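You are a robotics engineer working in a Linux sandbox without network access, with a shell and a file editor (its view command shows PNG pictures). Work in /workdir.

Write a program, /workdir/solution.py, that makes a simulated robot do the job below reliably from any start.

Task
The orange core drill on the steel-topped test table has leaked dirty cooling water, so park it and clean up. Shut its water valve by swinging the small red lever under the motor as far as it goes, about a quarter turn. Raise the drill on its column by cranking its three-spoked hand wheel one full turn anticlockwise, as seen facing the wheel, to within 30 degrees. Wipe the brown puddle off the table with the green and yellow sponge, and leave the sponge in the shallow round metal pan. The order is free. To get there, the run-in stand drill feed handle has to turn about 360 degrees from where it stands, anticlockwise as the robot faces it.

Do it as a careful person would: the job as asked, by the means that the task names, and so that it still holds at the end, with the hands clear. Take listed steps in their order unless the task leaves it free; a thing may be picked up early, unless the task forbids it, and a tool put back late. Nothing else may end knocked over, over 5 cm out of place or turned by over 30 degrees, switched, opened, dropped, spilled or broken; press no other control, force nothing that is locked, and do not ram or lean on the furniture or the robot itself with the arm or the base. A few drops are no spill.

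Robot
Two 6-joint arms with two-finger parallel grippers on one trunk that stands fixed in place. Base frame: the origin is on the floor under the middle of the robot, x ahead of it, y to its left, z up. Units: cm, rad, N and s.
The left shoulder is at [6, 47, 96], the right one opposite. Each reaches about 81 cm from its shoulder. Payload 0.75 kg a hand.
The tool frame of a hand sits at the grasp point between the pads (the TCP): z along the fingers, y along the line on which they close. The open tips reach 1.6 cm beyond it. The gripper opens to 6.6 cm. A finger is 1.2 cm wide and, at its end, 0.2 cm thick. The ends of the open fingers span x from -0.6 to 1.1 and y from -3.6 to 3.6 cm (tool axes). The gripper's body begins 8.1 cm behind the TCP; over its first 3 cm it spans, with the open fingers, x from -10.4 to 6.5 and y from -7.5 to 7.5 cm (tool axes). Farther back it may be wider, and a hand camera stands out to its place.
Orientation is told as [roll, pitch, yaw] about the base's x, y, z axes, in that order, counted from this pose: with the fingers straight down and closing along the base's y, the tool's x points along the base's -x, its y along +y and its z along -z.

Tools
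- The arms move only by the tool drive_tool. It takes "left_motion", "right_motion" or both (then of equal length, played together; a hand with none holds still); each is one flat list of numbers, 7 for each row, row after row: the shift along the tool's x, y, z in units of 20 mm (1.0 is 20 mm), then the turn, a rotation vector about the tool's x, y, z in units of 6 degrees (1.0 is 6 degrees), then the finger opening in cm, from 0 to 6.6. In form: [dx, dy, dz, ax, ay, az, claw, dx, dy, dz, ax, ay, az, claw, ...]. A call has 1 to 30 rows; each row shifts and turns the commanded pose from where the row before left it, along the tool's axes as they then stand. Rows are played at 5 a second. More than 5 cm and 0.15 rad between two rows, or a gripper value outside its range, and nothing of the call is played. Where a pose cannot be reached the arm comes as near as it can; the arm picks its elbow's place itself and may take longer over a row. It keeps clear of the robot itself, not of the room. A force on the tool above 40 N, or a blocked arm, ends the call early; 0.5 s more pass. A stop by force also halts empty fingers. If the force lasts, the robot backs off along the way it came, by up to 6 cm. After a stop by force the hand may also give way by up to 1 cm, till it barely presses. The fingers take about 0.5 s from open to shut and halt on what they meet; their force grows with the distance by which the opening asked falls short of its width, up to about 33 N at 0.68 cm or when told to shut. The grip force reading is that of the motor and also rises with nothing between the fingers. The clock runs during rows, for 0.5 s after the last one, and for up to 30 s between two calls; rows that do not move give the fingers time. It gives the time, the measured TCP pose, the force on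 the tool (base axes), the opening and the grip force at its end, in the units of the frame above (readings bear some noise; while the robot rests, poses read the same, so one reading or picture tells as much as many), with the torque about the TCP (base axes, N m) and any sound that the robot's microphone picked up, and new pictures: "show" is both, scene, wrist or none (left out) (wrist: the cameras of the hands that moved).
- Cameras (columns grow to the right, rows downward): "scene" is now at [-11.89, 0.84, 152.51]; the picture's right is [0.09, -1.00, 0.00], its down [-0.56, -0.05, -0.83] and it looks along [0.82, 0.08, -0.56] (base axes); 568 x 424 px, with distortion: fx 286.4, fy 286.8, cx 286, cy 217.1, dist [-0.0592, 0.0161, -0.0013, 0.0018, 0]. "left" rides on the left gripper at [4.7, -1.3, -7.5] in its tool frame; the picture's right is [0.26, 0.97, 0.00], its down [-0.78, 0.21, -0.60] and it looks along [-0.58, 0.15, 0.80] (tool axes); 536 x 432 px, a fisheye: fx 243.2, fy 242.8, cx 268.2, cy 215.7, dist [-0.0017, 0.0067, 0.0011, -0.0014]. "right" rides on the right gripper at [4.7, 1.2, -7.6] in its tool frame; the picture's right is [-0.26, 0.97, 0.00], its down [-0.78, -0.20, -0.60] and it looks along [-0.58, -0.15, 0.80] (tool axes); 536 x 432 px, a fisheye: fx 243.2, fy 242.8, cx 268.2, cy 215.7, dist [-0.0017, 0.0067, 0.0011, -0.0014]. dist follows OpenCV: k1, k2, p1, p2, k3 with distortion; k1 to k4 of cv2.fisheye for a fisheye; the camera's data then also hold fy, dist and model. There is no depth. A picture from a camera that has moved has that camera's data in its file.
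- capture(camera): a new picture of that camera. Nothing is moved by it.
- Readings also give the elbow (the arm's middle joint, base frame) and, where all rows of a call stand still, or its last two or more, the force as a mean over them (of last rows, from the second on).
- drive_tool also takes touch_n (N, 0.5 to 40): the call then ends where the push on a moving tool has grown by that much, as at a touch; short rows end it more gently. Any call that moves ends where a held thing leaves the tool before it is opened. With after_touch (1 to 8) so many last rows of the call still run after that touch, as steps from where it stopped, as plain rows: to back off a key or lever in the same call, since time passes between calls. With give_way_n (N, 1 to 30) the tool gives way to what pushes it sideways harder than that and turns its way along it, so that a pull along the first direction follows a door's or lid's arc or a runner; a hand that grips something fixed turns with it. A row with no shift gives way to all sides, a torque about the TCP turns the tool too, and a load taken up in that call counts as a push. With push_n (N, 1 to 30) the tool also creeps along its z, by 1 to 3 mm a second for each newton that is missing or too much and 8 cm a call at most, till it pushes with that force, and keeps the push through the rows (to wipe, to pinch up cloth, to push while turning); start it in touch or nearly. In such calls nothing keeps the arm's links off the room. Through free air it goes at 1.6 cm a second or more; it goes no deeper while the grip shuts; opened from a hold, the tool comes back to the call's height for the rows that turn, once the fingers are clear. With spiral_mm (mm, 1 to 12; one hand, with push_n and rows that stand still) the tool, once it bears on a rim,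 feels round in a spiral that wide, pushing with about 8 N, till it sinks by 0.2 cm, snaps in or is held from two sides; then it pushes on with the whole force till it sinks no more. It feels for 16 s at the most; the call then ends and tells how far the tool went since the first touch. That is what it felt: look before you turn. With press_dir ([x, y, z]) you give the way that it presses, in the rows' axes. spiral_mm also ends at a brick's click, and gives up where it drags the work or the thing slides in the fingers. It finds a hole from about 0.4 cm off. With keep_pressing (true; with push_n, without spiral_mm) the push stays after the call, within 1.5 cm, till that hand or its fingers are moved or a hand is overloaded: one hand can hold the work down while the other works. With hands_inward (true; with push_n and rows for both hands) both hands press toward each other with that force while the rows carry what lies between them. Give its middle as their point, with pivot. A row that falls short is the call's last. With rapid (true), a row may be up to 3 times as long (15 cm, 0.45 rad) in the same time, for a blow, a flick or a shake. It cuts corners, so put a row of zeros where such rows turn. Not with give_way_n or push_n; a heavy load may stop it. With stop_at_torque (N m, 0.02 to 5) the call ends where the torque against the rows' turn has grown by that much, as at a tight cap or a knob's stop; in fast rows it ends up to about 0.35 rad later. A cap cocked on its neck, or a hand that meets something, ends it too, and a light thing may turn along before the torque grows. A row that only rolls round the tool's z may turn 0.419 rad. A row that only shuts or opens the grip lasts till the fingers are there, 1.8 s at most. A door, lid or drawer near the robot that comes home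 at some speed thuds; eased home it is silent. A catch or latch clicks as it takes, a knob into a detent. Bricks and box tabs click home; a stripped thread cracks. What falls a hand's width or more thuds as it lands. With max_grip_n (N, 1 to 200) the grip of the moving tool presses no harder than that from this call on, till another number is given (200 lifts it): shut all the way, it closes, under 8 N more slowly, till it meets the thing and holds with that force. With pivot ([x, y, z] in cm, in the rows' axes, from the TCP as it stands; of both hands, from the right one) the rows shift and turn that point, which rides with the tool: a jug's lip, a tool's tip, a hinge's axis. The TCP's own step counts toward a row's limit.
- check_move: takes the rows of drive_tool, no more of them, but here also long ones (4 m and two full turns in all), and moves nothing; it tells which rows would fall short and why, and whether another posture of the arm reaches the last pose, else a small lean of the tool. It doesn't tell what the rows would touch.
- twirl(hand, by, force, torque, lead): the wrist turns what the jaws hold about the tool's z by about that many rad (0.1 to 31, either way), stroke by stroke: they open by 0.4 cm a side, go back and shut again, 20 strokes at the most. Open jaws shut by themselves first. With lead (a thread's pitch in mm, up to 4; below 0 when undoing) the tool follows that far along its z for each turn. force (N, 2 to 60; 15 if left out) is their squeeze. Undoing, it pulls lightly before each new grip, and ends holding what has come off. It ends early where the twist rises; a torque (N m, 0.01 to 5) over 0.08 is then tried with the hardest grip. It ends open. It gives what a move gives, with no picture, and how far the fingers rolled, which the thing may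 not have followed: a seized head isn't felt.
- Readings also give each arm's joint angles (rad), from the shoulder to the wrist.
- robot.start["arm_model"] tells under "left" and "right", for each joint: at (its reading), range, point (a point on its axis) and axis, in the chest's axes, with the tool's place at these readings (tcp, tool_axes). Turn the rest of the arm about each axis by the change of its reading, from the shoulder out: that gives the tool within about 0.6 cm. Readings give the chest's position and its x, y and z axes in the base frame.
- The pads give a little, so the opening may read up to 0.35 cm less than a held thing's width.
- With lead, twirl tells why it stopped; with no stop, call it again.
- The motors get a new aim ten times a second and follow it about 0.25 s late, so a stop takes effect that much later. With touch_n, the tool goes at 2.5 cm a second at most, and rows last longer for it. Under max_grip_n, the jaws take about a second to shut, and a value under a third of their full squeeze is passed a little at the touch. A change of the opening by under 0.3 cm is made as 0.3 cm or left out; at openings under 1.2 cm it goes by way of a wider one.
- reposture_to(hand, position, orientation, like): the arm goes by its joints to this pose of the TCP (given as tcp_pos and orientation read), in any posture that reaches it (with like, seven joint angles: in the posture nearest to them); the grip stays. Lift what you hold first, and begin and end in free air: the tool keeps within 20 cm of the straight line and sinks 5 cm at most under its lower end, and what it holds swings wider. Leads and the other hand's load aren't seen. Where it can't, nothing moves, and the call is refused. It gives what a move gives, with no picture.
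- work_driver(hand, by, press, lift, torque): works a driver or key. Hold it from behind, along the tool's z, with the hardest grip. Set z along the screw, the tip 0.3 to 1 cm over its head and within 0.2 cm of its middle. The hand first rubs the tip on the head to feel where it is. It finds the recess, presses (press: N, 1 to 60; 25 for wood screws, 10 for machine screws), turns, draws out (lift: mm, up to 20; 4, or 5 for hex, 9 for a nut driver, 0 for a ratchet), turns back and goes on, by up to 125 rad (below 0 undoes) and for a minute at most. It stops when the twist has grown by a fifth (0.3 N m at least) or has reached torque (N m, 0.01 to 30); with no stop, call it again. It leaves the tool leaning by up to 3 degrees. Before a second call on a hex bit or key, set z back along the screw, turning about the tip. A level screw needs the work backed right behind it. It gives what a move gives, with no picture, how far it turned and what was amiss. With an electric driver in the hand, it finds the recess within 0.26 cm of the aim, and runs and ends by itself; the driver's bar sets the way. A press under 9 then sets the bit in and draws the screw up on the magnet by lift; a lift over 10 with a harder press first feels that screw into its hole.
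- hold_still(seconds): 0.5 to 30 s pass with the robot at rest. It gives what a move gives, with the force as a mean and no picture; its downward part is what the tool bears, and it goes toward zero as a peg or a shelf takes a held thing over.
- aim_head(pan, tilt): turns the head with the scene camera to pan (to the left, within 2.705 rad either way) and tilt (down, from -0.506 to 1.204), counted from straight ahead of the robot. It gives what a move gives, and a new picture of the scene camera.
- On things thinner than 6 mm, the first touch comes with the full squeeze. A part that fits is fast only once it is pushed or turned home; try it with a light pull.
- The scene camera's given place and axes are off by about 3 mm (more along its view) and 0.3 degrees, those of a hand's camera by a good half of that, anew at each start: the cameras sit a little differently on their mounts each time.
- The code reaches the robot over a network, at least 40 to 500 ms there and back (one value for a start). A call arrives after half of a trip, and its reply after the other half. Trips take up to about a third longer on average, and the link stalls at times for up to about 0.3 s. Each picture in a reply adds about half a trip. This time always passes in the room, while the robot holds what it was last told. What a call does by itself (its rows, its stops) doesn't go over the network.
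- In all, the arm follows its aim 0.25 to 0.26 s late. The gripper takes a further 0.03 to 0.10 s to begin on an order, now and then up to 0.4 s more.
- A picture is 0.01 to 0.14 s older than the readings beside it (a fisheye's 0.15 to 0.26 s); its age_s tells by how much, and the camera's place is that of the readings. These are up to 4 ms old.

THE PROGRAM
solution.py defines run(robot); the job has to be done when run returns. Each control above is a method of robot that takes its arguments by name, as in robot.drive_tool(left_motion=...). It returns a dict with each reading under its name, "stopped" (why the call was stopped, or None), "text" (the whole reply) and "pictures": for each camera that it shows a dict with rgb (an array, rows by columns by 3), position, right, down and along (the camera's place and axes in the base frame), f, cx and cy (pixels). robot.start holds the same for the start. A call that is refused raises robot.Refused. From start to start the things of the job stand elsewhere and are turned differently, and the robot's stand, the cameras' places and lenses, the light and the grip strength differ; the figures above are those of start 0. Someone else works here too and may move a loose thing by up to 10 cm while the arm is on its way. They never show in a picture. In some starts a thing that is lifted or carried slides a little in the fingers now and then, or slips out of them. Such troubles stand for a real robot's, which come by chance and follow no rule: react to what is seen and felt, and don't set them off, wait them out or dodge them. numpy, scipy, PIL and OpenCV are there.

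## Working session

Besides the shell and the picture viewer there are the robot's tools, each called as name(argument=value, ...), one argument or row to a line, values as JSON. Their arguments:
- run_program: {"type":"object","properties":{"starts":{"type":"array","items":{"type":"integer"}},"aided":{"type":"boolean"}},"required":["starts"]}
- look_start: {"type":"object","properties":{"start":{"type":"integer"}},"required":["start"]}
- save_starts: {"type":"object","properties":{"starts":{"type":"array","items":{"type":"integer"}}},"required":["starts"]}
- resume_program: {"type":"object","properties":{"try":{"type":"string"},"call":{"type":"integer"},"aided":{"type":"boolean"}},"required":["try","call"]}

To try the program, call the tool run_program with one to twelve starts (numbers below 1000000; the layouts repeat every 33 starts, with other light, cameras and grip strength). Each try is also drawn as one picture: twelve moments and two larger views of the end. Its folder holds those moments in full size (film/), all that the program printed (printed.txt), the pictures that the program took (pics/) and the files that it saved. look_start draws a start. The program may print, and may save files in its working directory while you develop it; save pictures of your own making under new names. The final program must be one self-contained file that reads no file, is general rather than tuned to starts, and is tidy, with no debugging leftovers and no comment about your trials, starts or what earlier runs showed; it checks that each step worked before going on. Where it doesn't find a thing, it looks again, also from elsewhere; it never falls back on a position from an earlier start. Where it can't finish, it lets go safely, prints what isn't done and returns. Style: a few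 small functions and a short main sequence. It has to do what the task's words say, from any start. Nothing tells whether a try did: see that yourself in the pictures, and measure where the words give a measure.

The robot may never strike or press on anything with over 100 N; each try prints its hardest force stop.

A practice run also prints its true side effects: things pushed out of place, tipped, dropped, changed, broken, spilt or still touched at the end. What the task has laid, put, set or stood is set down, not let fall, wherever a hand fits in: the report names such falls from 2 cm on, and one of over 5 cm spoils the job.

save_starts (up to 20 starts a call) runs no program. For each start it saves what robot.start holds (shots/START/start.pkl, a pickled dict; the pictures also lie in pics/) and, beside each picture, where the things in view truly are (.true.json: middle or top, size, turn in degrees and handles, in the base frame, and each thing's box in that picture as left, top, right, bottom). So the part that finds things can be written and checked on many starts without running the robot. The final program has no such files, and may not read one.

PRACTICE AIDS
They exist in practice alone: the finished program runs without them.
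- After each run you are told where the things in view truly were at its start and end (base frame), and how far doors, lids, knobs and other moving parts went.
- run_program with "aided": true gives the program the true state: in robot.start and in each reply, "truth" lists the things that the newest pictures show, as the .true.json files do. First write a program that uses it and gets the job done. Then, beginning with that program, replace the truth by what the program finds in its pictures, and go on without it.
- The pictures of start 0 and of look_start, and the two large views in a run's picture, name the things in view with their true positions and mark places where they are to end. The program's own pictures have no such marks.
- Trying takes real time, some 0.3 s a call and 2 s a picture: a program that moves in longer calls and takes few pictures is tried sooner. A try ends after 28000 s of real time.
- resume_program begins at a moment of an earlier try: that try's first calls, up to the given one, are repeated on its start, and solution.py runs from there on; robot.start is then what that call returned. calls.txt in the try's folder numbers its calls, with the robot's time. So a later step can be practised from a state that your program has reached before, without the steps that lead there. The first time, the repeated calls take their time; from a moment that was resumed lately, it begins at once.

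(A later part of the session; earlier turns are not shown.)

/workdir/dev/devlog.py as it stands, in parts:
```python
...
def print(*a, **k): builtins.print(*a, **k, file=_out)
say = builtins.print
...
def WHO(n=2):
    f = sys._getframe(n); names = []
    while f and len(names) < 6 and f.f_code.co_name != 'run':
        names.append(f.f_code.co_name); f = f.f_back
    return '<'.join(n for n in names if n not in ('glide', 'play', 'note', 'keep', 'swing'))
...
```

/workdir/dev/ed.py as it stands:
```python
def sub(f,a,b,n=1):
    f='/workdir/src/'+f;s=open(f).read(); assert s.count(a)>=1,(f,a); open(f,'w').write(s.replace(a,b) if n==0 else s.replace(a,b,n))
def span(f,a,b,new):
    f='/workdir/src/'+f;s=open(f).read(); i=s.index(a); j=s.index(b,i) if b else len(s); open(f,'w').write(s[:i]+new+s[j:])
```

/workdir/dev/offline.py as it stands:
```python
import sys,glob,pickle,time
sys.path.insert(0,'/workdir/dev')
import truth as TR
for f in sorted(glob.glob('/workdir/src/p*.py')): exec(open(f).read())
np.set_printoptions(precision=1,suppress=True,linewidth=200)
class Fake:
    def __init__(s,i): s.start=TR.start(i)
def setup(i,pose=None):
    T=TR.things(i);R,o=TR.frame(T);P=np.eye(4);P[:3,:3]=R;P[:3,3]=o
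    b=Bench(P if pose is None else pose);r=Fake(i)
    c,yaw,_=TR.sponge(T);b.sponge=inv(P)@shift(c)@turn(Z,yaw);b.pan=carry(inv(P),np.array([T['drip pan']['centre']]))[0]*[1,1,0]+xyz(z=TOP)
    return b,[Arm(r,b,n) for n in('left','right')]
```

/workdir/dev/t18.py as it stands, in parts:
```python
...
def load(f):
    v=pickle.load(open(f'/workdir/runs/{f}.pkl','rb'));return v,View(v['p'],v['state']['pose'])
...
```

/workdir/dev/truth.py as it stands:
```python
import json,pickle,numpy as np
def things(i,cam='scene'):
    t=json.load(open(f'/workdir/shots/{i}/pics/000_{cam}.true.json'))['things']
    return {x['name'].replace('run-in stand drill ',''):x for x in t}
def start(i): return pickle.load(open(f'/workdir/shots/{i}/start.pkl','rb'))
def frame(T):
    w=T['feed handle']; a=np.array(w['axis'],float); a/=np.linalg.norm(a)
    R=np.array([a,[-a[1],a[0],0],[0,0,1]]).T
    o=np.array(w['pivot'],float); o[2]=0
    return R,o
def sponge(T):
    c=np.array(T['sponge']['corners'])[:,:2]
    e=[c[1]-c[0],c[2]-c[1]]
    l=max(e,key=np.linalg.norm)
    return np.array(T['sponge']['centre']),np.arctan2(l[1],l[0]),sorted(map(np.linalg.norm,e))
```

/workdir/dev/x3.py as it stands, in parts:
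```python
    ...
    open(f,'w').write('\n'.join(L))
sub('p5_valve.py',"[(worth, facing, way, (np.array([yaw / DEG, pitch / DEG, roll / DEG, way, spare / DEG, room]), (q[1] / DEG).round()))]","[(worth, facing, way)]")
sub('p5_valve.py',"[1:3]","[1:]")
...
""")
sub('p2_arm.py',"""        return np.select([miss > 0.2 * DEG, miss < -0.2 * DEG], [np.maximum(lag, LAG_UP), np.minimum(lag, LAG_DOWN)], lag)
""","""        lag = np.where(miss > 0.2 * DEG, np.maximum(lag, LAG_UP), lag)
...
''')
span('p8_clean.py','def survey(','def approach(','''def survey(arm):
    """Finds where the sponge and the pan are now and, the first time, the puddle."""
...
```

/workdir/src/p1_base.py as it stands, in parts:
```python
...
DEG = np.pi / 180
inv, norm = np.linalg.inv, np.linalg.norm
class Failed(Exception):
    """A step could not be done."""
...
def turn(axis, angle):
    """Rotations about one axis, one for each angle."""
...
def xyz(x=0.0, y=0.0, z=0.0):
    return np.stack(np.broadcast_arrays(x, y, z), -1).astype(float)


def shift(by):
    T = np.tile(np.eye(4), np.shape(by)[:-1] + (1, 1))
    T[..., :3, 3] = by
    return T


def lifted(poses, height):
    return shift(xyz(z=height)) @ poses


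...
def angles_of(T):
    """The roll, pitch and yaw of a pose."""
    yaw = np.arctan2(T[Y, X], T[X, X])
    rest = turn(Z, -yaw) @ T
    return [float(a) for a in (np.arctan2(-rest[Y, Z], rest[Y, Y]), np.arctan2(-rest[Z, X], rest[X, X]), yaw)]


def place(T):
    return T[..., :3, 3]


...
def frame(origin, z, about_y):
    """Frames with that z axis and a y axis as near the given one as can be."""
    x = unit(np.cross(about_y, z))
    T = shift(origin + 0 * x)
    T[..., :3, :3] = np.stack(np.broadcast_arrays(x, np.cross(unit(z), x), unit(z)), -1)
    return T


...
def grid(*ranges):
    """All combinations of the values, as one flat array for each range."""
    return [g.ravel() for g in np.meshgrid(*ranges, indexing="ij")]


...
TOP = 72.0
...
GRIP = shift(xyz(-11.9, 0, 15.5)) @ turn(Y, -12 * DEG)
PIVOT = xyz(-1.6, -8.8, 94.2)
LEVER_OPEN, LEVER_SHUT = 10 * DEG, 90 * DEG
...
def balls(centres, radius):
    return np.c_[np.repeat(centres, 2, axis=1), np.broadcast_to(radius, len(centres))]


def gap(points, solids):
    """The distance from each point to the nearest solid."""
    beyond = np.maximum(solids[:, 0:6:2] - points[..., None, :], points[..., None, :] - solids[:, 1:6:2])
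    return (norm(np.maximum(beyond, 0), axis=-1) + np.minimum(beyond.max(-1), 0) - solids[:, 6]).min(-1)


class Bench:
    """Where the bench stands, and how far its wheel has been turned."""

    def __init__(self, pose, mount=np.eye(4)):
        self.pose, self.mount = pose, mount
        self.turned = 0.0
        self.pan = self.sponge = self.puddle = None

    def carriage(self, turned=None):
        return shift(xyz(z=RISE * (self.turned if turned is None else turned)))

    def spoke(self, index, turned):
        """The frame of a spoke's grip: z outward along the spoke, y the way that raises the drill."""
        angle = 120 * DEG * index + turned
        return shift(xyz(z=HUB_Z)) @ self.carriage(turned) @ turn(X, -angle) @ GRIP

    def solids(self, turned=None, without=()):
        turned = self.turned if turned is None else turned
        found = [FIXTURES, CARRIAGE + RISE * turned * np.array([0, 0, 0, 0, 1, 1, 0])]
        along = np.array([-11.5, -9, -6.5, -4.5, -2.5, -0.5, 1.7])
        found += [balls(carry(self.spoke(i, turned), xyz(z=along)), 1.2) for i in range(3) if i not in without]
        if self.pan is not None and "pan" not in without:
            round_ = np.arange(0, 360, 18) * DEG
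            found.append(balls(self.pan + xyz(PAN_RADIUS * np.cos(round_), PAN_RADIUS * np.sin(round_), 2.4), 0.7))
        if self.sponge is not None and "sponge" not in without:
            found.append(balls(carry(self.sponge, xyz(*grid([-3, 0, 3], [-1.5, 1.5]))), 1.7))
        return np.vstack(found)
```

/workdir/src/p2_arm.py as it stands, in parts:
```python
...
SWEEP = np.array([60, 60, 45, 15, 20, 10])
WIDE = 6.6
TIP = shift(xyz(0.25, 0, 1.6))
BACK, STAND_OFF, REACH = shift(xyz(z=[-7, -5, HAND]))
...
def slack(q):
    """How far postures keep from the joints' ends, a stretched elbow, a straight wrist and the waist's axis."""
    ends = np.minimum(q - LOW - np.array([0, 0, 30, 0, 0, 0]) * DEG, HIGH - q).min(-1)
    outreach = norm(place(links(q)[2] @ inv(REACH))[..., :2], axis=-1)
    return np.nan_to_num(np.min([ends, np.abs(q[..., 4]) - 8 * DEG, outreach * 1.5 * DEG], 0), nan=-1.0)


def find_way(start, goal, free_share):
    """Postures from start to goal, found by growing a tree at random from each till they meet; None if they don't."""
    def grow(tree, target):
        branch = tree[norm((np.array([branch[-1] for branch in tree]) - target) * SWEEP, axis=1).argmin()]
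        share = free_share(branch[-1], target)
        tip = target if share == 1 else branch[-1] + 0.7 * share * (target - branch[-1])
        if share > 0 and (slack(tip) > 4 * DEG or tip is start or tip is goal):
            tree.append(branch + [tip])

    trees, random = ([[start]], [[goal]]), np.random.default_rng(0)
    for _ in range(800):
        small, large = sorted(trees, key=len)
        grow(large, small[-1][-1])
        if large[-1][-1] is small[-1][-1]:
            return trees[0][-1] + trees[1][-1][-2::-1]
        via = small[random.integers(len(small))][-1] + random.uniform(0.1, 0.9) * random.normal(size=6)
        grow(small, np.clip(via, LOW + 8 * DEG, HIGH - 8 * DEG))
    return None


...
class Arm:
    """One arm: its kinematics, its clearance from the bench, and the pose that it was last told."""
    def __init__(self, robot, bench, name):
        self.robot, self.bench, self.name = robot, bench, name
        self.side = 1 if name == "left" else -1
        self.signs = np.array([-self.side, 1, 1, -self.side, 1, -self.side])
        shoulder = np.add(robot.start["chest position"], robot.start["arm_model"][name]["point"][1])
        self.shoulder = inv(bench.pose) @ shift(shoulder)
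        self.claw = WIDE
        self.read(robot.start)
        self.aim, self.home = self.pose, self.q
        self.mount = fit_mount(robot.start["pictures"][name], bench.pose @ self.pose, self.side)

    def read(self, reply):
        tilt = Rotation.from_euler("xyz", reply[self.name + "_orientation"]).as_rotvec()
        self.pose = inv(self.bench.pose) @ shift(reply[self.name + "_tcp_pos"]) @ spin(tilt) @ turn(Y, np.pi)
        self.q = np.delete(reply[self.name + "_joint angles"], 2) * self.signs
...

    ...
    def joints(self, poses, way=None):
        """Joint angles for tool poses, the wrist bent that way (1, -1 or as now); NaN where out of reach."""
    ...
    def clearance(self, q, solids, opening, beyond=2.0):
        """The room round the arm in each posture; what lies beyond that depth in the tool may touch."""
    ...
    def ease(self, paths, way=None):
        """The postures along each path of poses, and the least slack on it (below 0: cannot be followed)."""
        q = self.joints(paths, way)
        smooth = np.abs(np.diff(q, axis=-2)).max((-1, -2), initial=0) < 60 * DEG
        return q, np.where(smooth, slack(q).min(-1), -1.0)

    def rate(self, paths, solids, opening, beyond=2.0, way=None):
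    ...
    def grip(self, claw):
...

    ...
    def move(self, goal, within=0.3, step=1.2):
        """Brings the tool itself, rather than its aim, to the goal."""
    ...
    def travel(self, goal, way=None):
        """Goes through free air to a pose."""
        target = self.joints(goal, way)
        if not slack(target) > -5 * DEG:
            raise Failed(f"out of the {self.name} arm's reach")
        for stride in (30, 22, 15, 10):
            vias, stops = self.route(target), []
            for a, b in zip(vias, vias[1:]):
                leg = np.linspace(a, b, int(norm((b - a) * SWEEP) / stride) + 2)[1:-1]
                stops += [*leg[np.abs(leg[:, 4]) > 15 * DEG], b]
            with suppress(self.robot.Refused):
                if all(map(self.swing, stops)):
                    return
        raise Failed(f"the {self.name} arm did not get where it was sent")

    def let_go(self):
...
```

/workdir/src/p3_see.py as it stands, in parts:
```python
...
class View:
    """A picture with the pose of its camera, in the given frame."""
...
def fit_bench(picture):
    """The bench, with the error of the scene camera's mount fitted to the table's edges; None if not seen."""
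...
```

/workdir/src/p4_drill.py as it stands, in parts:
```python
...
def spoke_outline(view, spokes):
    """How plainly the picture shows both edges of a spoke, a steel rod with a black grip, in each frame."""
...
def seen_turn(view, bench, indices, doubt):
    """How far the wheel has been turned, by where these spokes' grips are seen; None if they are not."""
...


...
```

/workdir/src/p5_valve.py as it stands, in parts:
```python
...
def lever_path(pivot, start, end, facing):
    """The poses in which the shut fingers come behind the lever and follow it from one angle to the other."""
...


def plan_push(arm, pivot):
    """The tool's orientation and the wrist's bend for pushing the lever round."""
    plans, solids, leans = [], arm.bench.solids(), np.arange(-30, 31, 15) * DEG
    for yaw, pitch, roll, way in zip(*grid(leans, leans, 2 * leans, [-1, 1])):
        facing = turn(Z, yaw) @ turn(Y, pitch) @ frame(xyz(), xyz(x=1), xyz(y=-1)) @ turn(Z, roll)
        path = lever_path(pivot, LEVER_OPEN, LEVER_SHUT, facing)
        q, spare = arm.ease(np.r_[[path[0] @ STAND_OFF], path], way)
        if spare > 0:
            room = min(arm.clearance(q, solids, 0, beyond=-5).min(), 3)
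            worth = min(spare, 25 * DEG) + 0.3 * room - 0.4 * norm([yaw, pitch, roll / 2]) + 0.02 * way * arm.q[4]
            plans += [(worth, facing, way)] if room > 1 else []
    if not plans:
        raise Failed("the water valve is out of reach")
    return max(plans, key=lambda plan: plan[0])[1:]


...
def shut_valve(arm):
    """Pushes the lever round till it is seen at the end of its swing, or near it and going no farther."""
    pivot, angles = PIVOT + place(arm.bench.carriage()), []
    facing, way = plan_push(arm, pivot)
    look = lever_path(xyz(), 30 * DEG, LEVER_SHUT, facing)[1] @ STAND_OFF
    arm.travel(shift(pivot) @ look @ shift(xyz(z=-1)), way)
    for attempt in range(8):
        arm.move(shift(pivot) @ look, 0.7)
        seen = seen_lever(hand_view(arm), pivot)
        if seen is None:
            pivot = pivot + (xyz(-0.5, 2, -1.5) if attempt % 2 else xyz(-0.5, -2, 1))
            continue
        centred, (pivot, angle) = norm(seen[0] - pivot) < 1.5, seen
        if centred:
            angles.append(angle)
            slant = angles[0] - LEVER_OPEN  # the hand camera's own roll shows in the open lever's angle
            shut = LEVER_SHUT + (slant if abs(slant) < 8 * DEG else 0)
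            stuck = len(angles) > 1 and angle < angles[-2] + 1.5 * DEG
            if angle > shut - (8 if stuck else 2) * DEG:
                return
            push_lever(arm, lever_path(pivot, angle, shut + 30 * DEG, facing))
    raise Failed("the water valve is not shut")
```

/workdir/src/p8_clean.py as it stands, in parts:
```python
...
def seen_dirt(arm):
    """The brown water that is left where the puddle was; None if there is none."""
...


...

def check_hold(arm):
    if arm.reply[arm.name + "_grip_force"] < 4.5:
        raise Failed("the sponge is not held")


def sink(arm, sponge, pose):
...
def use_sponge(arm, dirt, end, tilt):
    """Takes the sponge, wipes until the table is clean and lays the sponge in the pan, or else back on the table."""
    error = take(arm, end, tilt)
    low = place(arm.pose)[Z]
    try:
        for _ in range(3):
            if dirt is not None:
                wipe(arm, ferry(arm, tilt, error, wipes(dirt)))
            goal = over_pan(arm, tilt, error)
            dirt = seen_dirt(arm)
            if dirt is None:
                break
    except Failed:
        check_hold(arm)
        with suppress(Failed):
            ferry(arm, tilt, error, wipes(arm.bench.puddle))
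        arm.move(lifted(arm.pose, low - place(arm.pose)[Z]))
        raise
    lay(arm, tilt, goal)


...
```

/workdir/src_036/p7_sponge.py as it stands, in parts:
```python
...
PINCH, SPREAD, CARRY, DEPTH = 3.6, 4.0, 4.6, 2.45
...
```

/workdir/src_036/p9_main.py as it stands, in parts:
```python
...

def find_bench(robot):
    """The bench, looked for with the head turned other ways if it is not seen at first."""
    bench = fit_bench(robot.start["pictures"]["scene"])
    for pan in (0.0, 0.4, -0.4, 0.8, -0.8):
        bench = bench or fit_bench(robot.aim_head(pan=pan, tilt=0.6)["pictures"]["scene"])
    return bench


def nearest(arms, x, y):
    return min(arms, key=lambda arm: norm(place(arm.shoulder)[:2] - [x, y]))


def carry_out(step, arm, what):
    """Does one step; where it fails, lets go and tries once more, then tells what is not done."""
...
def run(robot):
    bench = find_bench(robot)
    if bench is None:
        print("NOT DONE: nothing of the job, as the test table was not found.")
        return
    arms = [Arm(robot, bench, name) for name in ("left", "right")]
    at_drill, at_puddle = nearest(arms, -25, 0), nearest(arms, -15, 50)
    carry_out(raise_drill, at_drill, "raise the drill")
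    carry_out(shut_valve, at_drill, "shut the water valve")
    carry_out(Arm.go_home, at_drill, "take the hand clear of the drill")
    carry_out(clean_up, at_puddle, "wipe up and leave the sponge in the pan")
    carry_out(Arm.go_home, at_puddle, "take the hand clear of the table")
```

```bash
cd /workdir; cat > dev/t53.py <<'E'
exec(open('/workdir/dev/offline.py').read())
seen=set()
for i in range(33):
    b,arms=setup(i);arm=nearest(arms,-25,0);key=tuple(place(arm.shoulder).round())
    if key in seen: continue
    seen.add(key);b.turned=355*DEG;pivot=PIVOT+place(b.carriage())
    f,way=plan_push(arm,pivot)
    path=lever_path(pivot, LEVER_OPEN, LEVER_SHUT, f)
    look=shift(pivot)@lever_path(xyz(), 30 * DEG, LEVER_SHUT, f)[1] @ STAND_OFF@shift(xyz(z=-1))
    q,spare=arm.ease(np.r_[[look,path[0]@STAND_OFF],path],way)
    print(i,arm.name,place(arm.shoulder),(np.array(angles_of(f@inv(frame(xyz(), xyz(x=1), xyz(y=-1)))))/DEG).round(),way,'spare %.0f room %.1f look %.1f'%(spare/DEG,arm.clearance(q,b.solids(),0,beyond=-5).min(),arm.clearance(q[0],b.solids(),WIDE)),(q[0]/DEG).round())
E
python3 dev/t53.py > /tmp/before.txt
python3 - <<'E'
import sys; sys.path.insert(0,'dev')
from ed import *
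sub('p5_valve.py','''def plan_push(arm, pivot):''','''def lever_look(pivot, facing, back=0.0):
    """The pose from which the hand's camera looks at the lever."""
    return lever_path(pivot, 30 * DEG, LEVER_SHUT, facing)[1] @ STAND_OFF @ shift(xyz(z=-back))


def plan_push(arm, pivot):''')
sub('p5_valve.py','''np.r_[[path[0] @ STAND_OFF], path], way)''','''np.r_[[lever_look(pivot, facing, 1), path[0] @ STAND_OFF], path], way)''')
sub('p5_valve.py','''worth = min(spare, 25 * DEG) + 0.3 * room - 0.4 * norm([yaw, pitch, roll / 2]) + 0.02 * way * arm.q[4]''','''worth = 2 * min(spare, 25 * DEG) + 0.3 * room - 0.4 * norm([yaw, pitch, roll / 2]) + 0.02 * way * arm.q[4]''')
sub('p5_valve.py','''    look = lever_path(xyz(), 30 * DEG, LEVER_SHUT, facing)[1] @ STAND_OFF
    arm.travel(shift(pivot) @ look @ shift(xyz(z=-1)), way)
''','''    arm.travel(lever_look(pivot, facing, 1), way)
''')
sub('p5_valve.py','''arm.move(shift(pivot) @ look, 0.7)''','''arm.move(lever_look(pivot, facing), 0.7)''')
sub('p2_arm.py','''        self.claw = WIDE
        self.read''','''        self.claw, self.balked = WIDE, np.empty((0, 6))
        self.read''')
sub('p2_arm.py','''        """The postures along each path of poses, and the least slack on it (below 0: cannot be followed)."""
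        q = self.joints(paths, way)
        smooth = np.abs(np.diff(q, axis=-2)).max((-1, -2), initial=0) < 60 * DEG
        return q, np.where(smooth, slack(q).min(-1), -1.0)
''','''        """The postures along each path of poses, and the least slack on it.

        That is below 0 where the path cannot be followed, or passes a posture that the arm has failed to get to."""
        q = self.joints(paths, way)
        smooth = np.abs(np.diff(q, axis=-2)).max((-1, -2), initial=0) < 60 * DEG
        balked = (np.abs(q[..., None, :5] - self.balked[:, :5]) < 4 * DEG).all(-1).any((-1, -2))
        return q, np.where(smooth & ~balked, slack(q).min(-1), -1.0)
''')
sub('p2_arm.py','''                    return
        raise Failed(f"the {self.name} arm did not get''','''                    return
        self.balked = np.vstack([self.balked, target])
        raise Failed(f"the {self.name} arm did not get''')
sub('p2_arm.py','''    trees, random = ([[start]], [[goal]]), np.random.default_rng(0)
''','''    trees = [[start]], [[goal]]
''')
sub('p2_arm.py','''small[random.integers(len(small))][-1] + random.uniform(0.1, 0.9) * random.normal(size=6)''','''small[RANDOM.integers(len(small))][-1] + RANDOM.uniform(0.1, 0.9) * RANDOM.normal(size=6)''')
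sub('p2_arm.py','''WIDE = 6.6
''','''RANDOM = np.random.default_rng(0)
WIDE = 6.6
''')
E
python3 dev/t53.py > /tmp/after.txt; cat /tmp/before.txt; echo; diff /tmp/before.txt /tmp/after.txt
```

```text
0 right [-69.  -22.8  96. ] [ -0.  -0. -15.] 1 spare 24 room 3.1 look 4.7 [  27.   37.   88. -123.   53.  -43.]
2 right [-69.  -17.8  96. ] [ -0.  -0. -15.] 1 spare 28 room 3.1 look 4.7 [  21.   34.   94. -131.   51.  -36.]
6 right [-32.5  -4.8  96. ] [-30. -15.  15.] 1 spare 11 room 2.7 look 2.7 [-101.   21.  167.  107.  108.  -38.]
12 right [-64.  -22.8  96. ] [ -0.  -0. -15.] 1 spare 32 room 3.1 look 4.7 [  30.   31.  101. -124.   58.  -38.]
18 right [-69.  -27.8  96. ] [ -0.  -0. -15.] 1 spare 19 room 3.1 look 4.7 [  32.   41.   81. -116.   54.  -50.]
20 right [-74.  -22.8  96. ] [ -0.  -0. -15.] 1 spare 13 room 3.1 look 4.7 [  24.   45.   73. -120.   47.  -49.]
28 left [-42.5  48.2  96. ] [ -0.  -0. -15.] 1 spare 11 room 3.0 look 4.7 [-27.  46.  72. 107.  62.  58.]

3c3
< 6 right [-32.5  -4.8  96. ] [-30. -15.  15.] 1 spare 11 room 2.7 look 2.7 [-101.   21.  167.  107.  108.  -38.]
---
> 6 right [-32.5  -4.8  96. ] [ -0. -15.  30.] 1 spare 20 room 2.2 look 1.9 [-105.   21.  155.   91.  105.    4.]
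5,6c5,6
< 18 right [-69.  -27.8  96. ] [ -0.  -0. -15.] 1 spare 19 room 3.1 look 4.7 [  32.   41.   81. -116.   54.  -50.]
< 20 right [-74.  -22.8  96. ] [ -0.  -0. -15.] 1 spare 13 room 3.1 look 4.7 [  24.   45.   73. -120.   47.  -49.]
---
> 18 right [-69.  -27.8  96. ] [60. -0.  0.] 1 spare 26 room 3.6 look 4.9 [  25.   35.   93. -142.   44.   31.]
> 20 right [-74.  -22.8  96. ] [60. -0.  0.] 1 spare 18 room 3.6 look 4.9 [  18.   39.   84. -150.   37.   35.]
```

```bash
cd /workdir; cat > dev/t54.py <<'E'
exec(open('/workdir/dev/offline.py').read())
rng=np.random.default_rng(1)
for i in (6,18,20,28):
  res={}
  for trial in range(8):
    b,arms=setup(i);b,arms=setup(i,b.pose@shift(xyz(*rng.normal(0,0.35,2)))@turn(Z,rng.normal(0,0.3*DEG)));arm=nearest(arms,-25,0)
    b.turned=rng.uniform(345,366)*DEG;pivot=PIVOT+place(b.carriage());arm.q=arm.q*[1,1,1,1,rng.choice([-.7,.7]),1]
    plans, solids, leans = [], arm.bench.solids(), np.arange(-30, 31, 15) * DEG
    for yaw, pitch, roll, way in zip(*grid(leans, leans, 2 * leans, [-1, 1])):
        facing = turn(Z, yaw) @ turn(Y, pitch) @ frame(xyz(), xyz(x=1), xyz(y=-1)) @ turn(Z, roll)
        path = lever_path(pivot, LEVER_OPEN, LEVER_SHUT, facing)
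        q, spare = arm.ease(np.r_[[lever_look(pivot, facing, 1), path[0] @ STAND_OFF], path], way)
        if spare > 0:
            room = min(arm.clearance(q, solids, 0, beyond=-5).min(), 3)
            if room>1: plans.append((spare,room,norm([yaw, pitch, roll / 2]),way*arm.q[4],(round(yaw/DEG),round(pitch/DEG),round(roll/DEG),int(way),round(q[0,2]/DEG))))
    for name,f in dict(w1=lambda p:min(p[0],25*DEG)+.3*p[1]-.4*p[2]+.02*p[3],w2=lambda p:2*min(p[0],25*DEG)+.3*p[1]-.4*p[2]+.02*p[3],w2s=lambda p:2*min(p[0],20*DEG)+.2*p[1]-.7*p[2]+.02*p[3],w3=lambda p:3*min(p[0],20*DEG)+.25*p[1]-.8*p[2]+.02*p[3]).items():
        res.setdefault(name,[]).append(max(plans,key=f)[4])
  print(i)
  for k,v in res.items(): print('  ',k,*v)
E
python3 dev/t54.py
```

```text
6
   w1 (15, 0, 0, -1, 169) (15, -15, -30, 1, 166) (30, -15, -30, 1, 154) (30, -15, 0, 1, 155) (30, -15, -30, 1, 155) (15, -15, -30, 1, 166) (15, -15, 60, 1, 168) (-30, -15, -60, 1, 165)
   w2 (30, -15, 0, 1, 155) (30, -15, 0, 1, 154) (30, -15, -30, 1, 154) (30, -15, 0, 1, 155) (30, -15, -30, 1, 155) (30, -15, 0, 1, 154) (30, -15, 30, 1, 155) (-30, -15, -60, 1, 165)
   w2s (30, -15, 0, 1, 155) (30, -15, 0, 1, 154) (30, -15, 0, 1, 155) (30, -15, 0, 1, 155) (30, -15, -30, 1, 155) (30, -15, 0, 1, 154) (30, -15, 30, 1, 155) (30, -15, 30, 1, 156)
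   w3 (30, -15, 0, 1, 155) (30, -15, 0, 1, 154) (30, -15, 0, 1, 155) (30, -15, 0, 1, 155) (30, -15, -30, 1, 155) (30, -15, 0, 1, 154) (30, -15, 30, 1, 155) (30, -15, 30, 1, 156)
18
   w1 (0, 0, 0, 1, 94) (-15, 0, 0, 1, 81) (0, 0, 0, 1, 93) (0, -15, 60, 1, 90) (0, 0, 0, 1, 93) (0, 0, 0, 1, 93) (0, 0, 0, 1, 94) (0, 0, 0, 1, 94)
   w2 (0, 0, 0, 1, 94) (0, 0, 0, 1, 94) (0, 0, 0, 1, 93) (0, -15, 60, 1, 90) (0, 0, 0, 1, 93) (0, 0, 0, 1, 93) (0, 0, 0, 1, 94) (0, 0, 0, 1, 94)
   w2s (0, 0, 0, 1, 94) (0, 0, 0, 1, 94) (0, 0, 0, -1, 93) (0, -15, 30, 1, 90) (0, 0, 0, -1, 93) (0, 0, 0, -1, 93) (0, 0, 0, 1, 94) (0, 0, 0, 1, 94)
   w3 (0, 0, 0, 1, 94) (0, 0, 0, 1, 94) (0, 0, 0, -1, 93) (0, -15, 30, 1, 90) (0, 0, 0, -1, 93) (0, 0, 0, -1, 93) (0, 0, 0, 1, 94) (0, 0, 0, 1, 94)
20
   w1 (0, 0, 0, -1, 85) (0, -15, 30, 1, 83) (0, -15, 60, 1, 81) (0, 0, 0, 1, 85) (0, -15, 30, 1, 80) (0, 0, 0, 1, 87) (0, 0, 0, -1, 84) (0, 0, 0, 1, 83)
   w2 (0, 0, 0, 1, 85) (-15, 0, 60, 1, 75) (0, -15, 60, 1, 81) (0, 0, 0, 1, 85) (0, -15, 30, 1, 80) (0, 0, 0, 1, 87) (0, 0, 0, 1, 84) (0, 0, 0, 1, 83)
   w2s (0, 0, 0, 1, 85) (0, 0, 60, 1, 86) (0, -15, 60, 1, 81) (0, 0, 0, 1, 85) (0, -15, 30, 1, 80) (0, 0, 0, 1, 87) (0, 0, 0, 1, 84) (0, 0, 0, 1, 83)
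   w3 (0, 0, 0, 1, 85) (0, 0, 60, 1, 86) (0, -15, 60, 1, 81) (0, 0, 0, 1, 85) (0, 0, 60, 1, 83) (0, 0, 0, 1, 87) (0, 0, 0, 1, 84) (0, 0, 0, 1, 83)
28
   w1 (-15, 0, 0, 1, 72) (-15, 0, 0, 1, 72) (-15, 0, 0, 1, 70) (-15, 0, 0, 1, 73) (-15, 0, 0, 1, 74) (-15, 0, 0, 1, 71) (-15, 0, 0, 1, 73) (-15, 0, 0, -1, 74)
   w2 (-15, 0, 0, 1, 72) (-15, 0, 0, 1, 72) (-15, 0, 0, 1, 70) (-15, 0, 0, 1, 73) (-15, 0, 0, 1, 74) (-15, 0, 0, 1, 71) (-15, 0, 0, 1, 73) (-15, 0, 0, -1, 74)
   w2s (-15, 0, 0, 1, 72) (-15, 0, 0, 1, 72) (-15, 0, 0, 1, 70) (-15, 0, 0, 1, 73) (-15, 0, 0, 1, 74) (-15, 0, 0, 1, 71) (-15, 0, 0, 1, 73) (-15, 0, 0, -1, 74)
   w3 (-15, 0, 0, 1, 72) (-15, 0, 0, 1, 72) (-15, 0, 0, 1, 70) (-15, 0, 0, 1, 73) (-15, 0, 0, 1, 74) (-15, 0, 0, 1, 71) (-15, 0, 0, 1, 73) (-15, 0, 0, -1, 74)
```

```bash
cd /workdir; python3 - <<'E'
import sys; sys.path.insert(0,'dev')
from ed import *
sub('p5_valve.py','''worth = 2 * min(spare, 25 * DEG) + 0.3 * room - 0.4 * norm([yaw, pitch, roll / 2]) + 0.02 * way * arm.q[4]''','''worth = 3 * min(spare, 20 * DEG) + 0.25 * room - 0.8 * norm([yaw, pitch, roll / 2]) + 0.02 * way * arm.q[4]''')
E
python3 dev/t53.py; grep -nE "view|>|FAILED" runs/037_start203/log.txt | tail -52 | cut -c1-150; cat dev/vf.py
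```

```text
0 right [-69.  -22.8  96. ] [ -0.  -0. -15.] 1 spare 24 room 3.1 look 4.7 [  27.   37.   88. -123.   53.  -43.]
2 right [-69.  -17.8  96. ] [ -0.  -0. -15.] 1 spare 28 room 3.1 look 4.7 [  21.   34.   94. -131.   51.  -36.]
6 right [-32.5  -4.8  96. ] [ -0. -15.  30.] 1 spare 20 room 2.2 look 1.9 [-105.   21.  155.   91.  105.    4.]
12 right [-64.  -22.8  96. ] [ -0.  -0. -15.] 1 spare 32 room 3.1 look 4.7 [  30.   31.  101. -124.   58.  -38.]
18 right [-69.  -27.8  96. ] [-0. -0.  0.] 1 spare 26 room 2.2 look 3.6 [  25.   35.   93. -142.   44.  -29.]
20 right [-74.  -22.8  96. ] [-0. -0.  0.] 1 spare 18 room 2.2 look 3.6 [  17.   39.   84. -151.   37.  -24.]
28 left [-42.5  48.2  96. ] [ -0.  -0. -15.] 1 spare 11 room 3.0 look 4.7 [-27.  46.  72. 107.  62.  58.]
102:   > fit_sponge [ 0.  -0.1 -0.1] [-0.1 -0.1  0. ]
103:   > sink [-2.27, 0.17, 2.01]
105:      view 16 left hand_view<sink<take<use_sponge 
106:   > fit_sponge [ 0.  -0.1  0. ] [-0.1 -0.1 -0.1]
107:   > sink [-2.18, 0.05, 1.78]
109:      view 17 left hand_view<sink<take<use_sponge 
110:   > fit_sponge [ 0.7 -0.2  0.1] [-6.  -0.3 -1.3]
111:   > sink [-1.93, 0.05, 0.31]
112:   FAILED use_sponge a finger caught on the sponge's edge
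120:      view 18 scene scene_view<lookouts<survey<clean_up<carry_out 
121:   > seen_sponge [-8.3 52.9 73.6] 26
122:   > seen_pan [-22.8  52.6  72. ]
123:      view 19 scene scene_view<seen_dirt<clean_up<carry_out 
124:   > seen_dirt 2220 [-15.   39.6  72. ]
125:   > hold 0.38 end 180 tilt 30
129:      view 20 left hand_view<approach<take<use_sponge<clean_up 
130:   > seen_sponge [-8.5 53.8 73. ] 27
131:   > fit_sponge [-0.1  0.1  0.4] [3.8 2.5 1.5]
134:      view 21 left hand_view<sink<take<use_sponge 
135:   > fit_sponge [ 0.  -0.2  0.1] [1.2 0.2 0.4]
136:   > sink [-2.89, 0.32, 3.49]
138:      view 22 left hand_view<sink<take<use_sponge 
139:   > fit_sponge [ 0.  -0.1 -0. ] [ 0.3  0.1 -0. ]
140:   > sink [-2.33, 0.14, 2.6]
142:      view 23 left hand_view<sink<take<use_sponge 
143:   > fit_sponge [ 0.  -0.1 -0. ] [ 0.4 -0.1  0.2]
144:   > sink [-1.96, 0.08, 1.89]
146:      view 24 left hand_view<sink<take<use_sponge 
147:   > fit_sponge [0.  0.  0.1] [-0.6  0.  -0.2]
148:   > sink [-1.81, -0.1, 1.85]
150:      view 25 left hand_view<sink<take<use_sponge 
151:   > fit_sponge [-0.  0. -0.] [ 0.2 -0.1 -0.1]
152:   > sink [-1.77, -0.12, 1.87]
154:      view 26 left hand_view<sink<take<use_sponge 
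155:   > fit_sponge [ 0.2  0.1 -0. ] [-0.1 -0.2  0.3]
156:   > sink [-1.41, 0.13, 0.32]
179:      view 27 left hand_view<over_pan<use_sponge<clean_up<carry_out 
180:   > pan_offset [-1. -4. -0.]
185:      view 28 left hand_view<over_pan<use_sponge<clean_up<carry_out 
186:   > pan_offset [ 0.8  1.8 -0. ]
191:      view 29 left hand_view<over_pan<use_sponge<clean_up<carry_out 
192:   > pan_offset [-0.2 -0.2  0. ]
193:      view 30 scene scene_view<seen_dirt<use_sponge<clean_up 
194:   > seen_dirt None
203:      view 31 left hand_view<lies_flat<lay<use_sponge 
204:   > fit_sponge [ 0.2  0.1 -0.1] [-2.7  1.6 -0.9]
205:   > lies_flat True
210:      view 32 scene scene_view<lookouts<survey<clean_up<carry_out 
211:   > seen_sponge [-22.6  52.   73.6] -67
212:   > seen_pan [-22.8  52.6  72. ]
213:      view 33 scene scene_view<seen_dirt<clean_up<carry_out 
214:   > seen_dirt None
"""vf.py cols run:view,view ... -> pics/m.png (whole saved views)"""
import sys,pickle,numpy as np,cv2
from PIL import Image
cols=int(sys.argv[1]);ims=[]
for a in sys.argv[2:]:
    run,vs=a.split(':')
    for k in vs.split(','):
        p=pickle.load(open(f'/workdir/runs/{run}/view_{int(k):03d}.pkl','rb'))['p']
        im=cv2.resize(p['rgb'],(536,432)).copy()
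        cv2.putText(im,f'{run} {k}',(2,424),0,0.45,(255,0,0),1);ims.append(im)
while len(ims)%cols: ims.append(ims[0]*0)
Image.fromarray(np.vstack([np.hstack(ims[k:k+cols]) for k in range(0,len(ims),cols)])).save('/workdir/pics/m.png')
```

```bash
cd /workdir; python3 dev/vf.py 3 037_start203:27,28,29; sed -n 172,204p runs/037_start203/log.txt | cut -c1-150
```

```text
195.9 l wipe<use_sponge    n2 [-12.7  42.8  74.2] lag [ 0.1  0.1 -1. ] F [-19   9   7] op 3.5 [-26  54  72  -5  24   9]  
198.3 l wipe<use_sponge    n8 [-16.5  35.8  74.3] lag [-0.4 -0.3 -1.1] F [-17  13   6] op 3.5 [-35  54  71   6  24 -10]  
200.8 l move<ferry<over_pa n8 [-16.7  35.6  79.6] lag [ 0.5 -0.6  2. ] F [ 3 -1 -9] op 3.5 [-35  48  70   5  31  -8]  
202.5 l move<ferry<over_pa n5 [-18.2  40.2  79.6] lag [ 0.4 -0.1  1.4] F [ 19 -11  -8] op 3.5 [-29  42  83 -12  26  20]  
204.2 l move<ferry<over_pa n5 [-19.6  44.6  79.9] lag [0.2 0.  1. ] F [ 16  -7 -10] op 3.5 [-23  37  93 -32  25  52]  
205.9 l move<ferry<over_pa n5 [-21.2  49.   79.9] lag [0.1 0.1 0.9] F [ 16  -6 -10] op 3.5 [-17  34  98 -42  31  76]  
207.7 l move<ferry<over_pa n5 [-23.   53.4  79.9] lag [0.1 0.2 0.7] F [ 15  -3 -10] op 3.5 [-11  32 102 -45  38  93]  
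      view 27 left hand_view<over_pan<use_sponge<clean_up<carry_out 
   > pan_offset [-1. -4. -0.]
209.9 l move<ferry<over_pa n2 [-23.4  52.4  79.8] lag [-0.1 -0.  -0.3] F [ 5  0 -2] op 3.5 [-12  32 102 -45  37  93]  
211.1 l move<ferry<over_pa n1 [-23.3  51.5  80. ] lag [ 0.2 -0.1 -0.5] F [-11   4   2] op 3.5 [-13  32 102 -45  36  91]  
212.2 l move<ferry<over_pa n2 [-23.7  50.5  79.8] lag [ 0.  -0.1 -0.9] F [-12   4   5] op 3.5 [-15  33 102 -44  36  89]  
213.2 l move<ferry<over_pa n1 [-23.8  49.5  79.7] lag [-0.3 -0.  -1.1] F [-1  1  6] op 3.5 [-16  33 102 -45  34  89]  
      view 28 left hand_view<over_pan<use_sponge<clean_up<carry_out 
   > pan_offset [ 0.8  1.8 -0. ]
215.4 l move<ferry<over_pa n2 [-23.6  50.1  79.3] lag [-0.2  0.2 -1. ] F [-4  2  5] op 3.5 [-16  33 102 -42  33  86]  
216.4 l move<ferry<over_pa n1 [-23.5  50.8  79. ] lag [-0.1  0.3 -0.6] F [ 5 -2  1] op 3.5 [-16  33 102 -38  32  84]  
217.3 l move<ferry<over_pa n1 [-23.5  51.3  78.7] lag [0.1 0.3 0.1] F [11 -3 -3] op 3.5 [-16  33 102 -36  32  82]  
218.7 l move<ferry<over_pa n3 [-23.1  51.5  79.8] lag [ 0.4 -0.1  0.2] F [-8  0 -4] op 3.5 [-13  33 101 -44  36  91]  
      view 29 left hand_view<over_pan<use_sponge<clean_up<carry_out 
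   > pan_offset [-0.2 -0.2  0. ]
      view 30 scene scene_view<seen_dirt<use_sponge<clean_up 
   > seen_dirt None
221.2 l move<lay<use_spong n2 [-23.1  51.   79.5] lag [-0.6 -0.  -1.3] F [5 0 5] op 3.5 [-14  33 101 -46  35  92]  
222.2 l move<lay<use_spong n1 [-23.6  51.   78.3] lag [-0.6  0.  -1.2] F [4 0 6] op 3.5 [-14  35 102 -47  35  93]  
223.5 l move<lay<use_spong n3 [-23.4  50.8  75.3] lag [-0.1  0.1 -1.2] F [-13   5  10] op 3.5 [-14  39 101 -51  32  98]  
224.4 l move<lay<use_spong n1 [-23.4  50.9  75. ] lag [-0.3  0.3 -1.4] F [-11   4  11] op 3.5 [-14  39 101 -50  32  97]  
227.6 l stir<lay<use_spong n12 [-23.2  50.6  74.6] lag [-0.4  0.6 -1. ] F [ 6 -5  2] op 3.5 [-15  40 100 -50  31  97]  
229.3 l let_go<lay<use_spo n5 [-23.   50.7  75.3] lag [0.2 0.2 0.7] F [13 -5 -9] op 3.5 [-14  39 100 -48  32  96]  
230.8 l grip<let_go<lay<us n3 [-23.   50.9  75.4] lag [0.2 0.1 0.6] F [ 8 -4 -8] op 6.6 [-14  39 100 -49  32  96]  
233.6 l let_go<lay<use_spo n10 [-23.   51.1  80.1] lag [ 0.1 -0.1  0.7] F [15 -3 -8] op 6.6 [-14  33 101 -42  36  88]  
      view 31 left hand_view<lies_flat<lay<use_sponge 
   > fit_sponge [ 0.2  0.1 -0.1] [-2.7  1.6 -0.9]
```

View /workdir/pics/m.png

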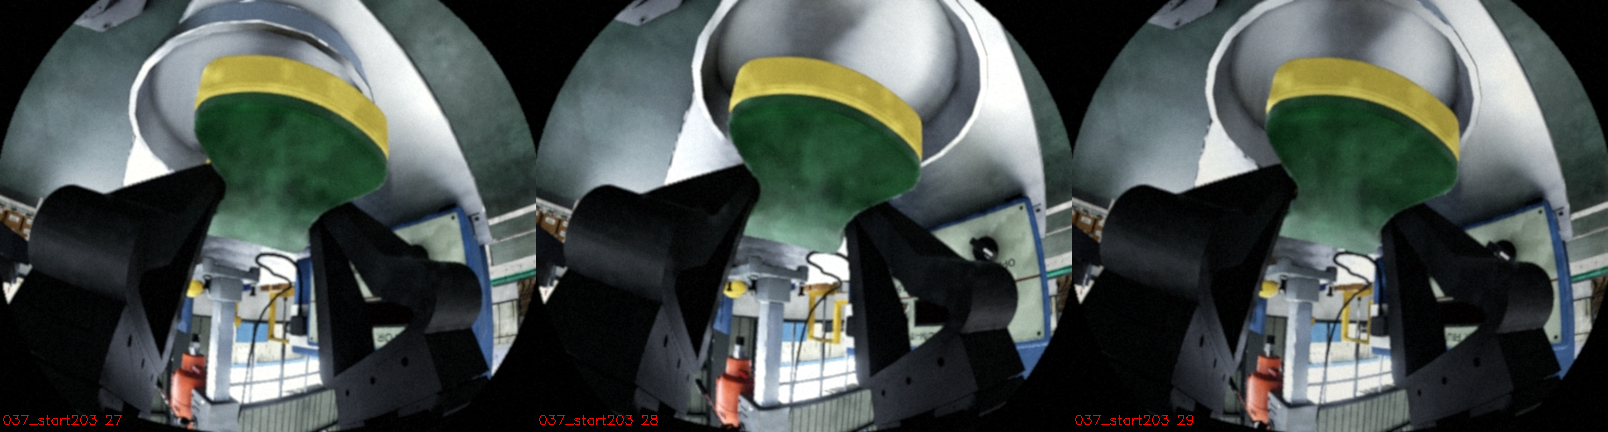

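```bash
cd /workdir; ls shots | wc -l; grep -c "seen_turn None" runs/0[23]*/log.txt | grep -v ":0"; cat > dev/t55.py <<'E'
exec(open('/workdir/dev/offline.py').read())
import os
pics=[(d,TR.start(int(d))['pictures']['scene']) for d in sorted(os.listdir('/workdir/shots'),key=int)]
for run in sorted(glob.glob('/workdir/runs/03[067]*')):
    f=run+'/view_001.pkl'
    if os.path.exists(f):
        v=pickle.load(open(f,'rb'))
        if 'raise' in v['who'] and v['state']['turned']==0: pics.append((run.split('/')[-1],v['p']))
out=[]
for name,p in pics:
    b=fit_bench(p);view=View(p,b.pose,b.mount)
    angles, aside = grid(np.arange(-60*DEG, 60*DEG, 0.5 * DEG), np.arange(-1.6, 1.7, 0.4))
    match = np.mean([spoke_outline(view, b.spoke(i, angles) @ shift(xyz(y=aside))) for i in range(3)], 0)
    a=(angles + aside / GRIP[Z, 3])/DEG
    out.append('%s %.1f m%.2f/%.2f'%(name,a[match.argmax()],match.max(),match[abs(a-a[match.argmax()])>12].max()))
print(' | '.join(out))
E
time python3 dev/t55.py
```

```text
33
0 -0.0 m1.52/0.74 | 1 -0.0 m1.40/0.68 | 2 -0.5 m1.40/0.63 | 3 -0.5 m1.38/0.71 | 4 -0.5 m1.38/0.68 | 5 -0.4 m1.44/0.64 | 6 -0.4 m1.35/0.91 | 7 0.1 m1.48/0.68 | 8 -0.5 m1.46/0.73 | 9 -1.0 m1.24/0.60 | 10 0.1 m1.35/0.58 | 11 -0.5 m1.45/0.78 | 12 0.0 m1.43/0.75 | 13 0.6 m1.30/0.67 | 14 -0.5 m1.42/0.71 | 15 1.5 m1.25/0.69 | 16 -0.4 m1.33/0.60 | 17 -0.5 m1.45/0.71 | 18 -1.5 m1.35/0.74 | 19 1.0 m1.19/0.57 | 20 -0.0 m1.50/0.75 | 21 0.1 m1.42/0.58 | 22 -0.4 m1.43/0.76 | 23 -0.4 m1.38/0.78 | 24 -0.5 m1.29/0.71 | 25 0.0 m1.44/0.74 | 26 -1.5 m1.20/0.66 | 27 0.0 m1.32/0.67 | 28 -0.0 m1.21/0.58 | 29 -0.4 m1.32/0.68 | 30 -0.5 m1.22/0.65 | 31 0.5 m1.41/0.72 | 32 -0.5 m1.42/0.69 | 030_start2 -0.5 m1.42/0.63 | 030_start26 -1.5 m1.22/0.68 | 030_start28 -0.0 m1.20/0.57 | 030_start4 -0.5 m1.41/0.71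 | 030_start6 -0.4 m1.33/0.91 | 030_start9 -0.5 m1.29/0.60 | 036_start34 0.6 m1.34/0.66 | 036_start36 -0.4 m1.36/0.64 | 036_start39 -0.5 m1.44/0.90 | 036_start40 0.5 m1.37/0.67 | 036_start41 -0.5 m1.47/0.71 | 036_start43 0.5 m1.38/0.54 | 036_start44 0.1 m1.29/0.62 | 036_start61 0.6 m1.06/0.52 | 037_start171 0.1 m1.28/0.91 | 037_start193 -0.0 m1.52/0.60 | 037_start200 -0.5 m1.51/0.73 | 037_start203 0.6 m1.21/0.61 | 037_start210 -0.5 m1.30/0.63 | 037_start215 -0.4 m1.23/0.64 | 037_start219 -0.0 m1.41/0.69 | 037_start229 -0.4 m1.44/0.67
real	0m27.078s
user	0m25.334s
sys	0m1.927s
```

```bash
cd /workdir; python3 - <<'E'
import sys; sys.path.insert(0,'dev')
from ed import *
sub('p1_base.py','''    """Where the bench stands, and how far its wheel has been turned."""''','''    """Where the bench stands, how its wheel stood and how far that has been turned, and what lies on it."""''')
sub('p1_base.py','''        self.turned = 0.0
        self.pan = self.sponge = self.puddle = None
''','''        self.phase = self.turned = 0.0
        self.pan = self.sponge = self.puddle = None
        self.wiped = False
''')
sub('p1_base.py','angle = 120 * DEG * index + turned','angle = self.phase + 120 * DEG * index + turned')
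span('p9_main.py','def find_bench','def nearest','''def scene_pictures(robot):
    yield robot.start["pictures"]["scene"]
    for pan in (0.0, 0.4, -0.4, 0.8, -0.8):
        yield robot.aim_head(pan=pan, tilt=0.6)["pictures"]["scene"]


def find_bench(robot):
    """The bench with its hand wheel, looked for with the head turned other ways if they are not seen at first."""
    for picture in scene_pictures(robot):
        bench = fit_bench(picture)
        phase = bench and seen_turn(View(picture, bench.pose, bench.mount), bench, range(3), 60 * DEG)
        if phase is not None:
            bench.phase = phase
            return bench
    return None


''')
sub('p9_main.py','as the test table was not found','as the table with the drill was not found')
sub('p8_clean.py','''        check_hold(arm)


def over_pan''','''        check_hold(arm)
    arm.bench.wiped = True


def over_pan''')
sub('p8_clean.py','''        dirt = seen_dirt(arm)
        if gap(bench.puddle, balls(place(bench.sponge)[None], 4)).min() < 0:
            dirt = bench.puddle
''','''        covered = gap(bench.puddle, balls(place(bench.sponge)[None], 4)).min() < 0
        dirt = seen_dirt(arm) if bench.wiped and not covered else bench.puddle
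''')
E
ls src_hook; cat dev/e20h.py | head -40; cat dev/e20.py | head -30; awk 'length>120' src/*.py
```

```text
p1_base.py
p2_arm.py
p3_see.py
p4_drill.py
p5_valve.py
p6_table.py
p7_sponge.py
p8_clean.py

def tell(arm):
    hand_view(arm)
    t=TRUTH(arm.robot.capture(camera='scene'))
    for r in (arm.reply,):
        pass
def sp(arm, tag=''):
    r=arm.robot.capture(camera=arm.name); t=TRUTH(r); P=inv(arm.bench.pose)
    VIEWS[0]+=1; pickle.dump(dict(p=r['pictures'][arm.name],who='x',truth=t,state=dict(vars(arm.bench)),pose=arm.pose,mount=arm.mount),open('view_%03d.pkl'%VIEWS[0],'wb'))
    say(tag,'tool',place(arm.pose),'op %.2f'%arm.opening,'sp',carry(P,np.array([t['sponge']['centre']]))[0],'yaw %.0f/%.0f'%(float(facts(arm.bench,t,'').split()[-1]),wrap(np.arctan2(-arm.pose[0,1],arm.pose[1,1]),np.pi)/DEG),'pan',carry(P,np.array([t['drip pan']['centre']]))[0][:2] if 'drip pan' in t else '')

def tell(arm):
    hand_view(arm)
    t=TRUTH(arm.robot.capture(camera='scene'))
    for r in (arm.reply,):
        pass
def sp(arm, tag=''):
    r=arm.robot.capture(camera=arm.name); t=TRUTH(r); P=inv(arm.bench.pose)
    VIEWS[0]+=1; pickle.dump(dict(p=r['pictures'][arm.name],who='x',truth=t,state=dict(vars(arm.bench)),pose=arm.pose,mount=arm.mount),open('view_%03d.pkl'%VIEWS[0],'wb'))
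    say(tag,'tool',place(arm.pose),'op %.2f'%arm.opening,'sp',carry(P,np.array([t['sponge']['centre']]))[0],'yaw %.0f/%.0f'%(float(facts(arm.bench,t,'').split()[-1]),wrap(np.arctan2(-arm.pose[0,1],arm.pose[1,1]),np.pi)/DEG),'pan',carry(P,np.array([t['drip pan']['centre']]))[0][:2] if 'drip pan' in t else '')
def stir(arm):
    circle = shift(1.3 * xyz(np.cos(ALL_ROUND[::4]), np.sin(ALL_ROUND[::4]))) @ arm.pose
    arm.glide(*map(arm.pointing, circle), arm.aim)
def run(robot):
    bench,arms=resumed(robot);arm=arms[0]
    tilt=np.arccos(-arm.pose[2,2]);say('tilt',tilt/DEG)
    sponge=arm.pose@inv(holding(tilt))
    arm.grip(WIDE);arm.move(lifted(arm.pose,5),.8,step=.8);sp(arm,'left')
    for k in range(2):
        v=hand_view(arm)
        try:
            s=fit_sponge(v,sponge);d=inv(sponge)@s;say('fit',place(d),twist(d)/DEG)
        except Failed as e: say(e)
        say('pan',pan_offset(v,place(sponge)-xyz(z=1.9)))
        if k: break
        arm.grip(SPREAD)
        arm.move(sponge@holding(tilt,-1.2),.5,step=.6);sp(arm,'pressed')
        stir(arm);sp(arm,'stirred')
        arm.move(lifted(arm.pose,4),1);arm.grip(WIDE);sp(arm,'after')
```

```bash
cd /workdir; cat > dev/e21.py <<'E'

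import os
_check_hold = check_hold
COUNT, DROP = [0], [0]
def check_hold(arm):
    COUNT[0] += 1
    if COUNT[0] == DROP[0]:
        print('   TEST DROP at', COUNT[0], WHO(1))
        arm.grip(WIDE)
        if place(arm.pose)[Z] < TOP + 5: arm.move(lifted(arm.pose, 4.5), 0.7)
        arm.grip(PINCH)
    _check_hold(arm)
def run(robot):
    bench = find_bench(robot)
    arms = [Arm(robot, bench, name) for name in ("left", "right")]
    arm = nearest(arms, -15, 50)
    DROP[0] = [3, 5, 10, 16, 17, 18, 19, 18][int(robot.start['pictures']['scene']['rgb'].sum()) % 8]
    say('drop at', DROP[0], os.getcwd())
    carry_out(clean_up, arm, "wipe up and leave the sponge in the pan")
    carry_out(Arm.go_home, arm, "take the hand clear of the table")
E
python3 dev/mk.py e21.py
```

```text
(no output)
```

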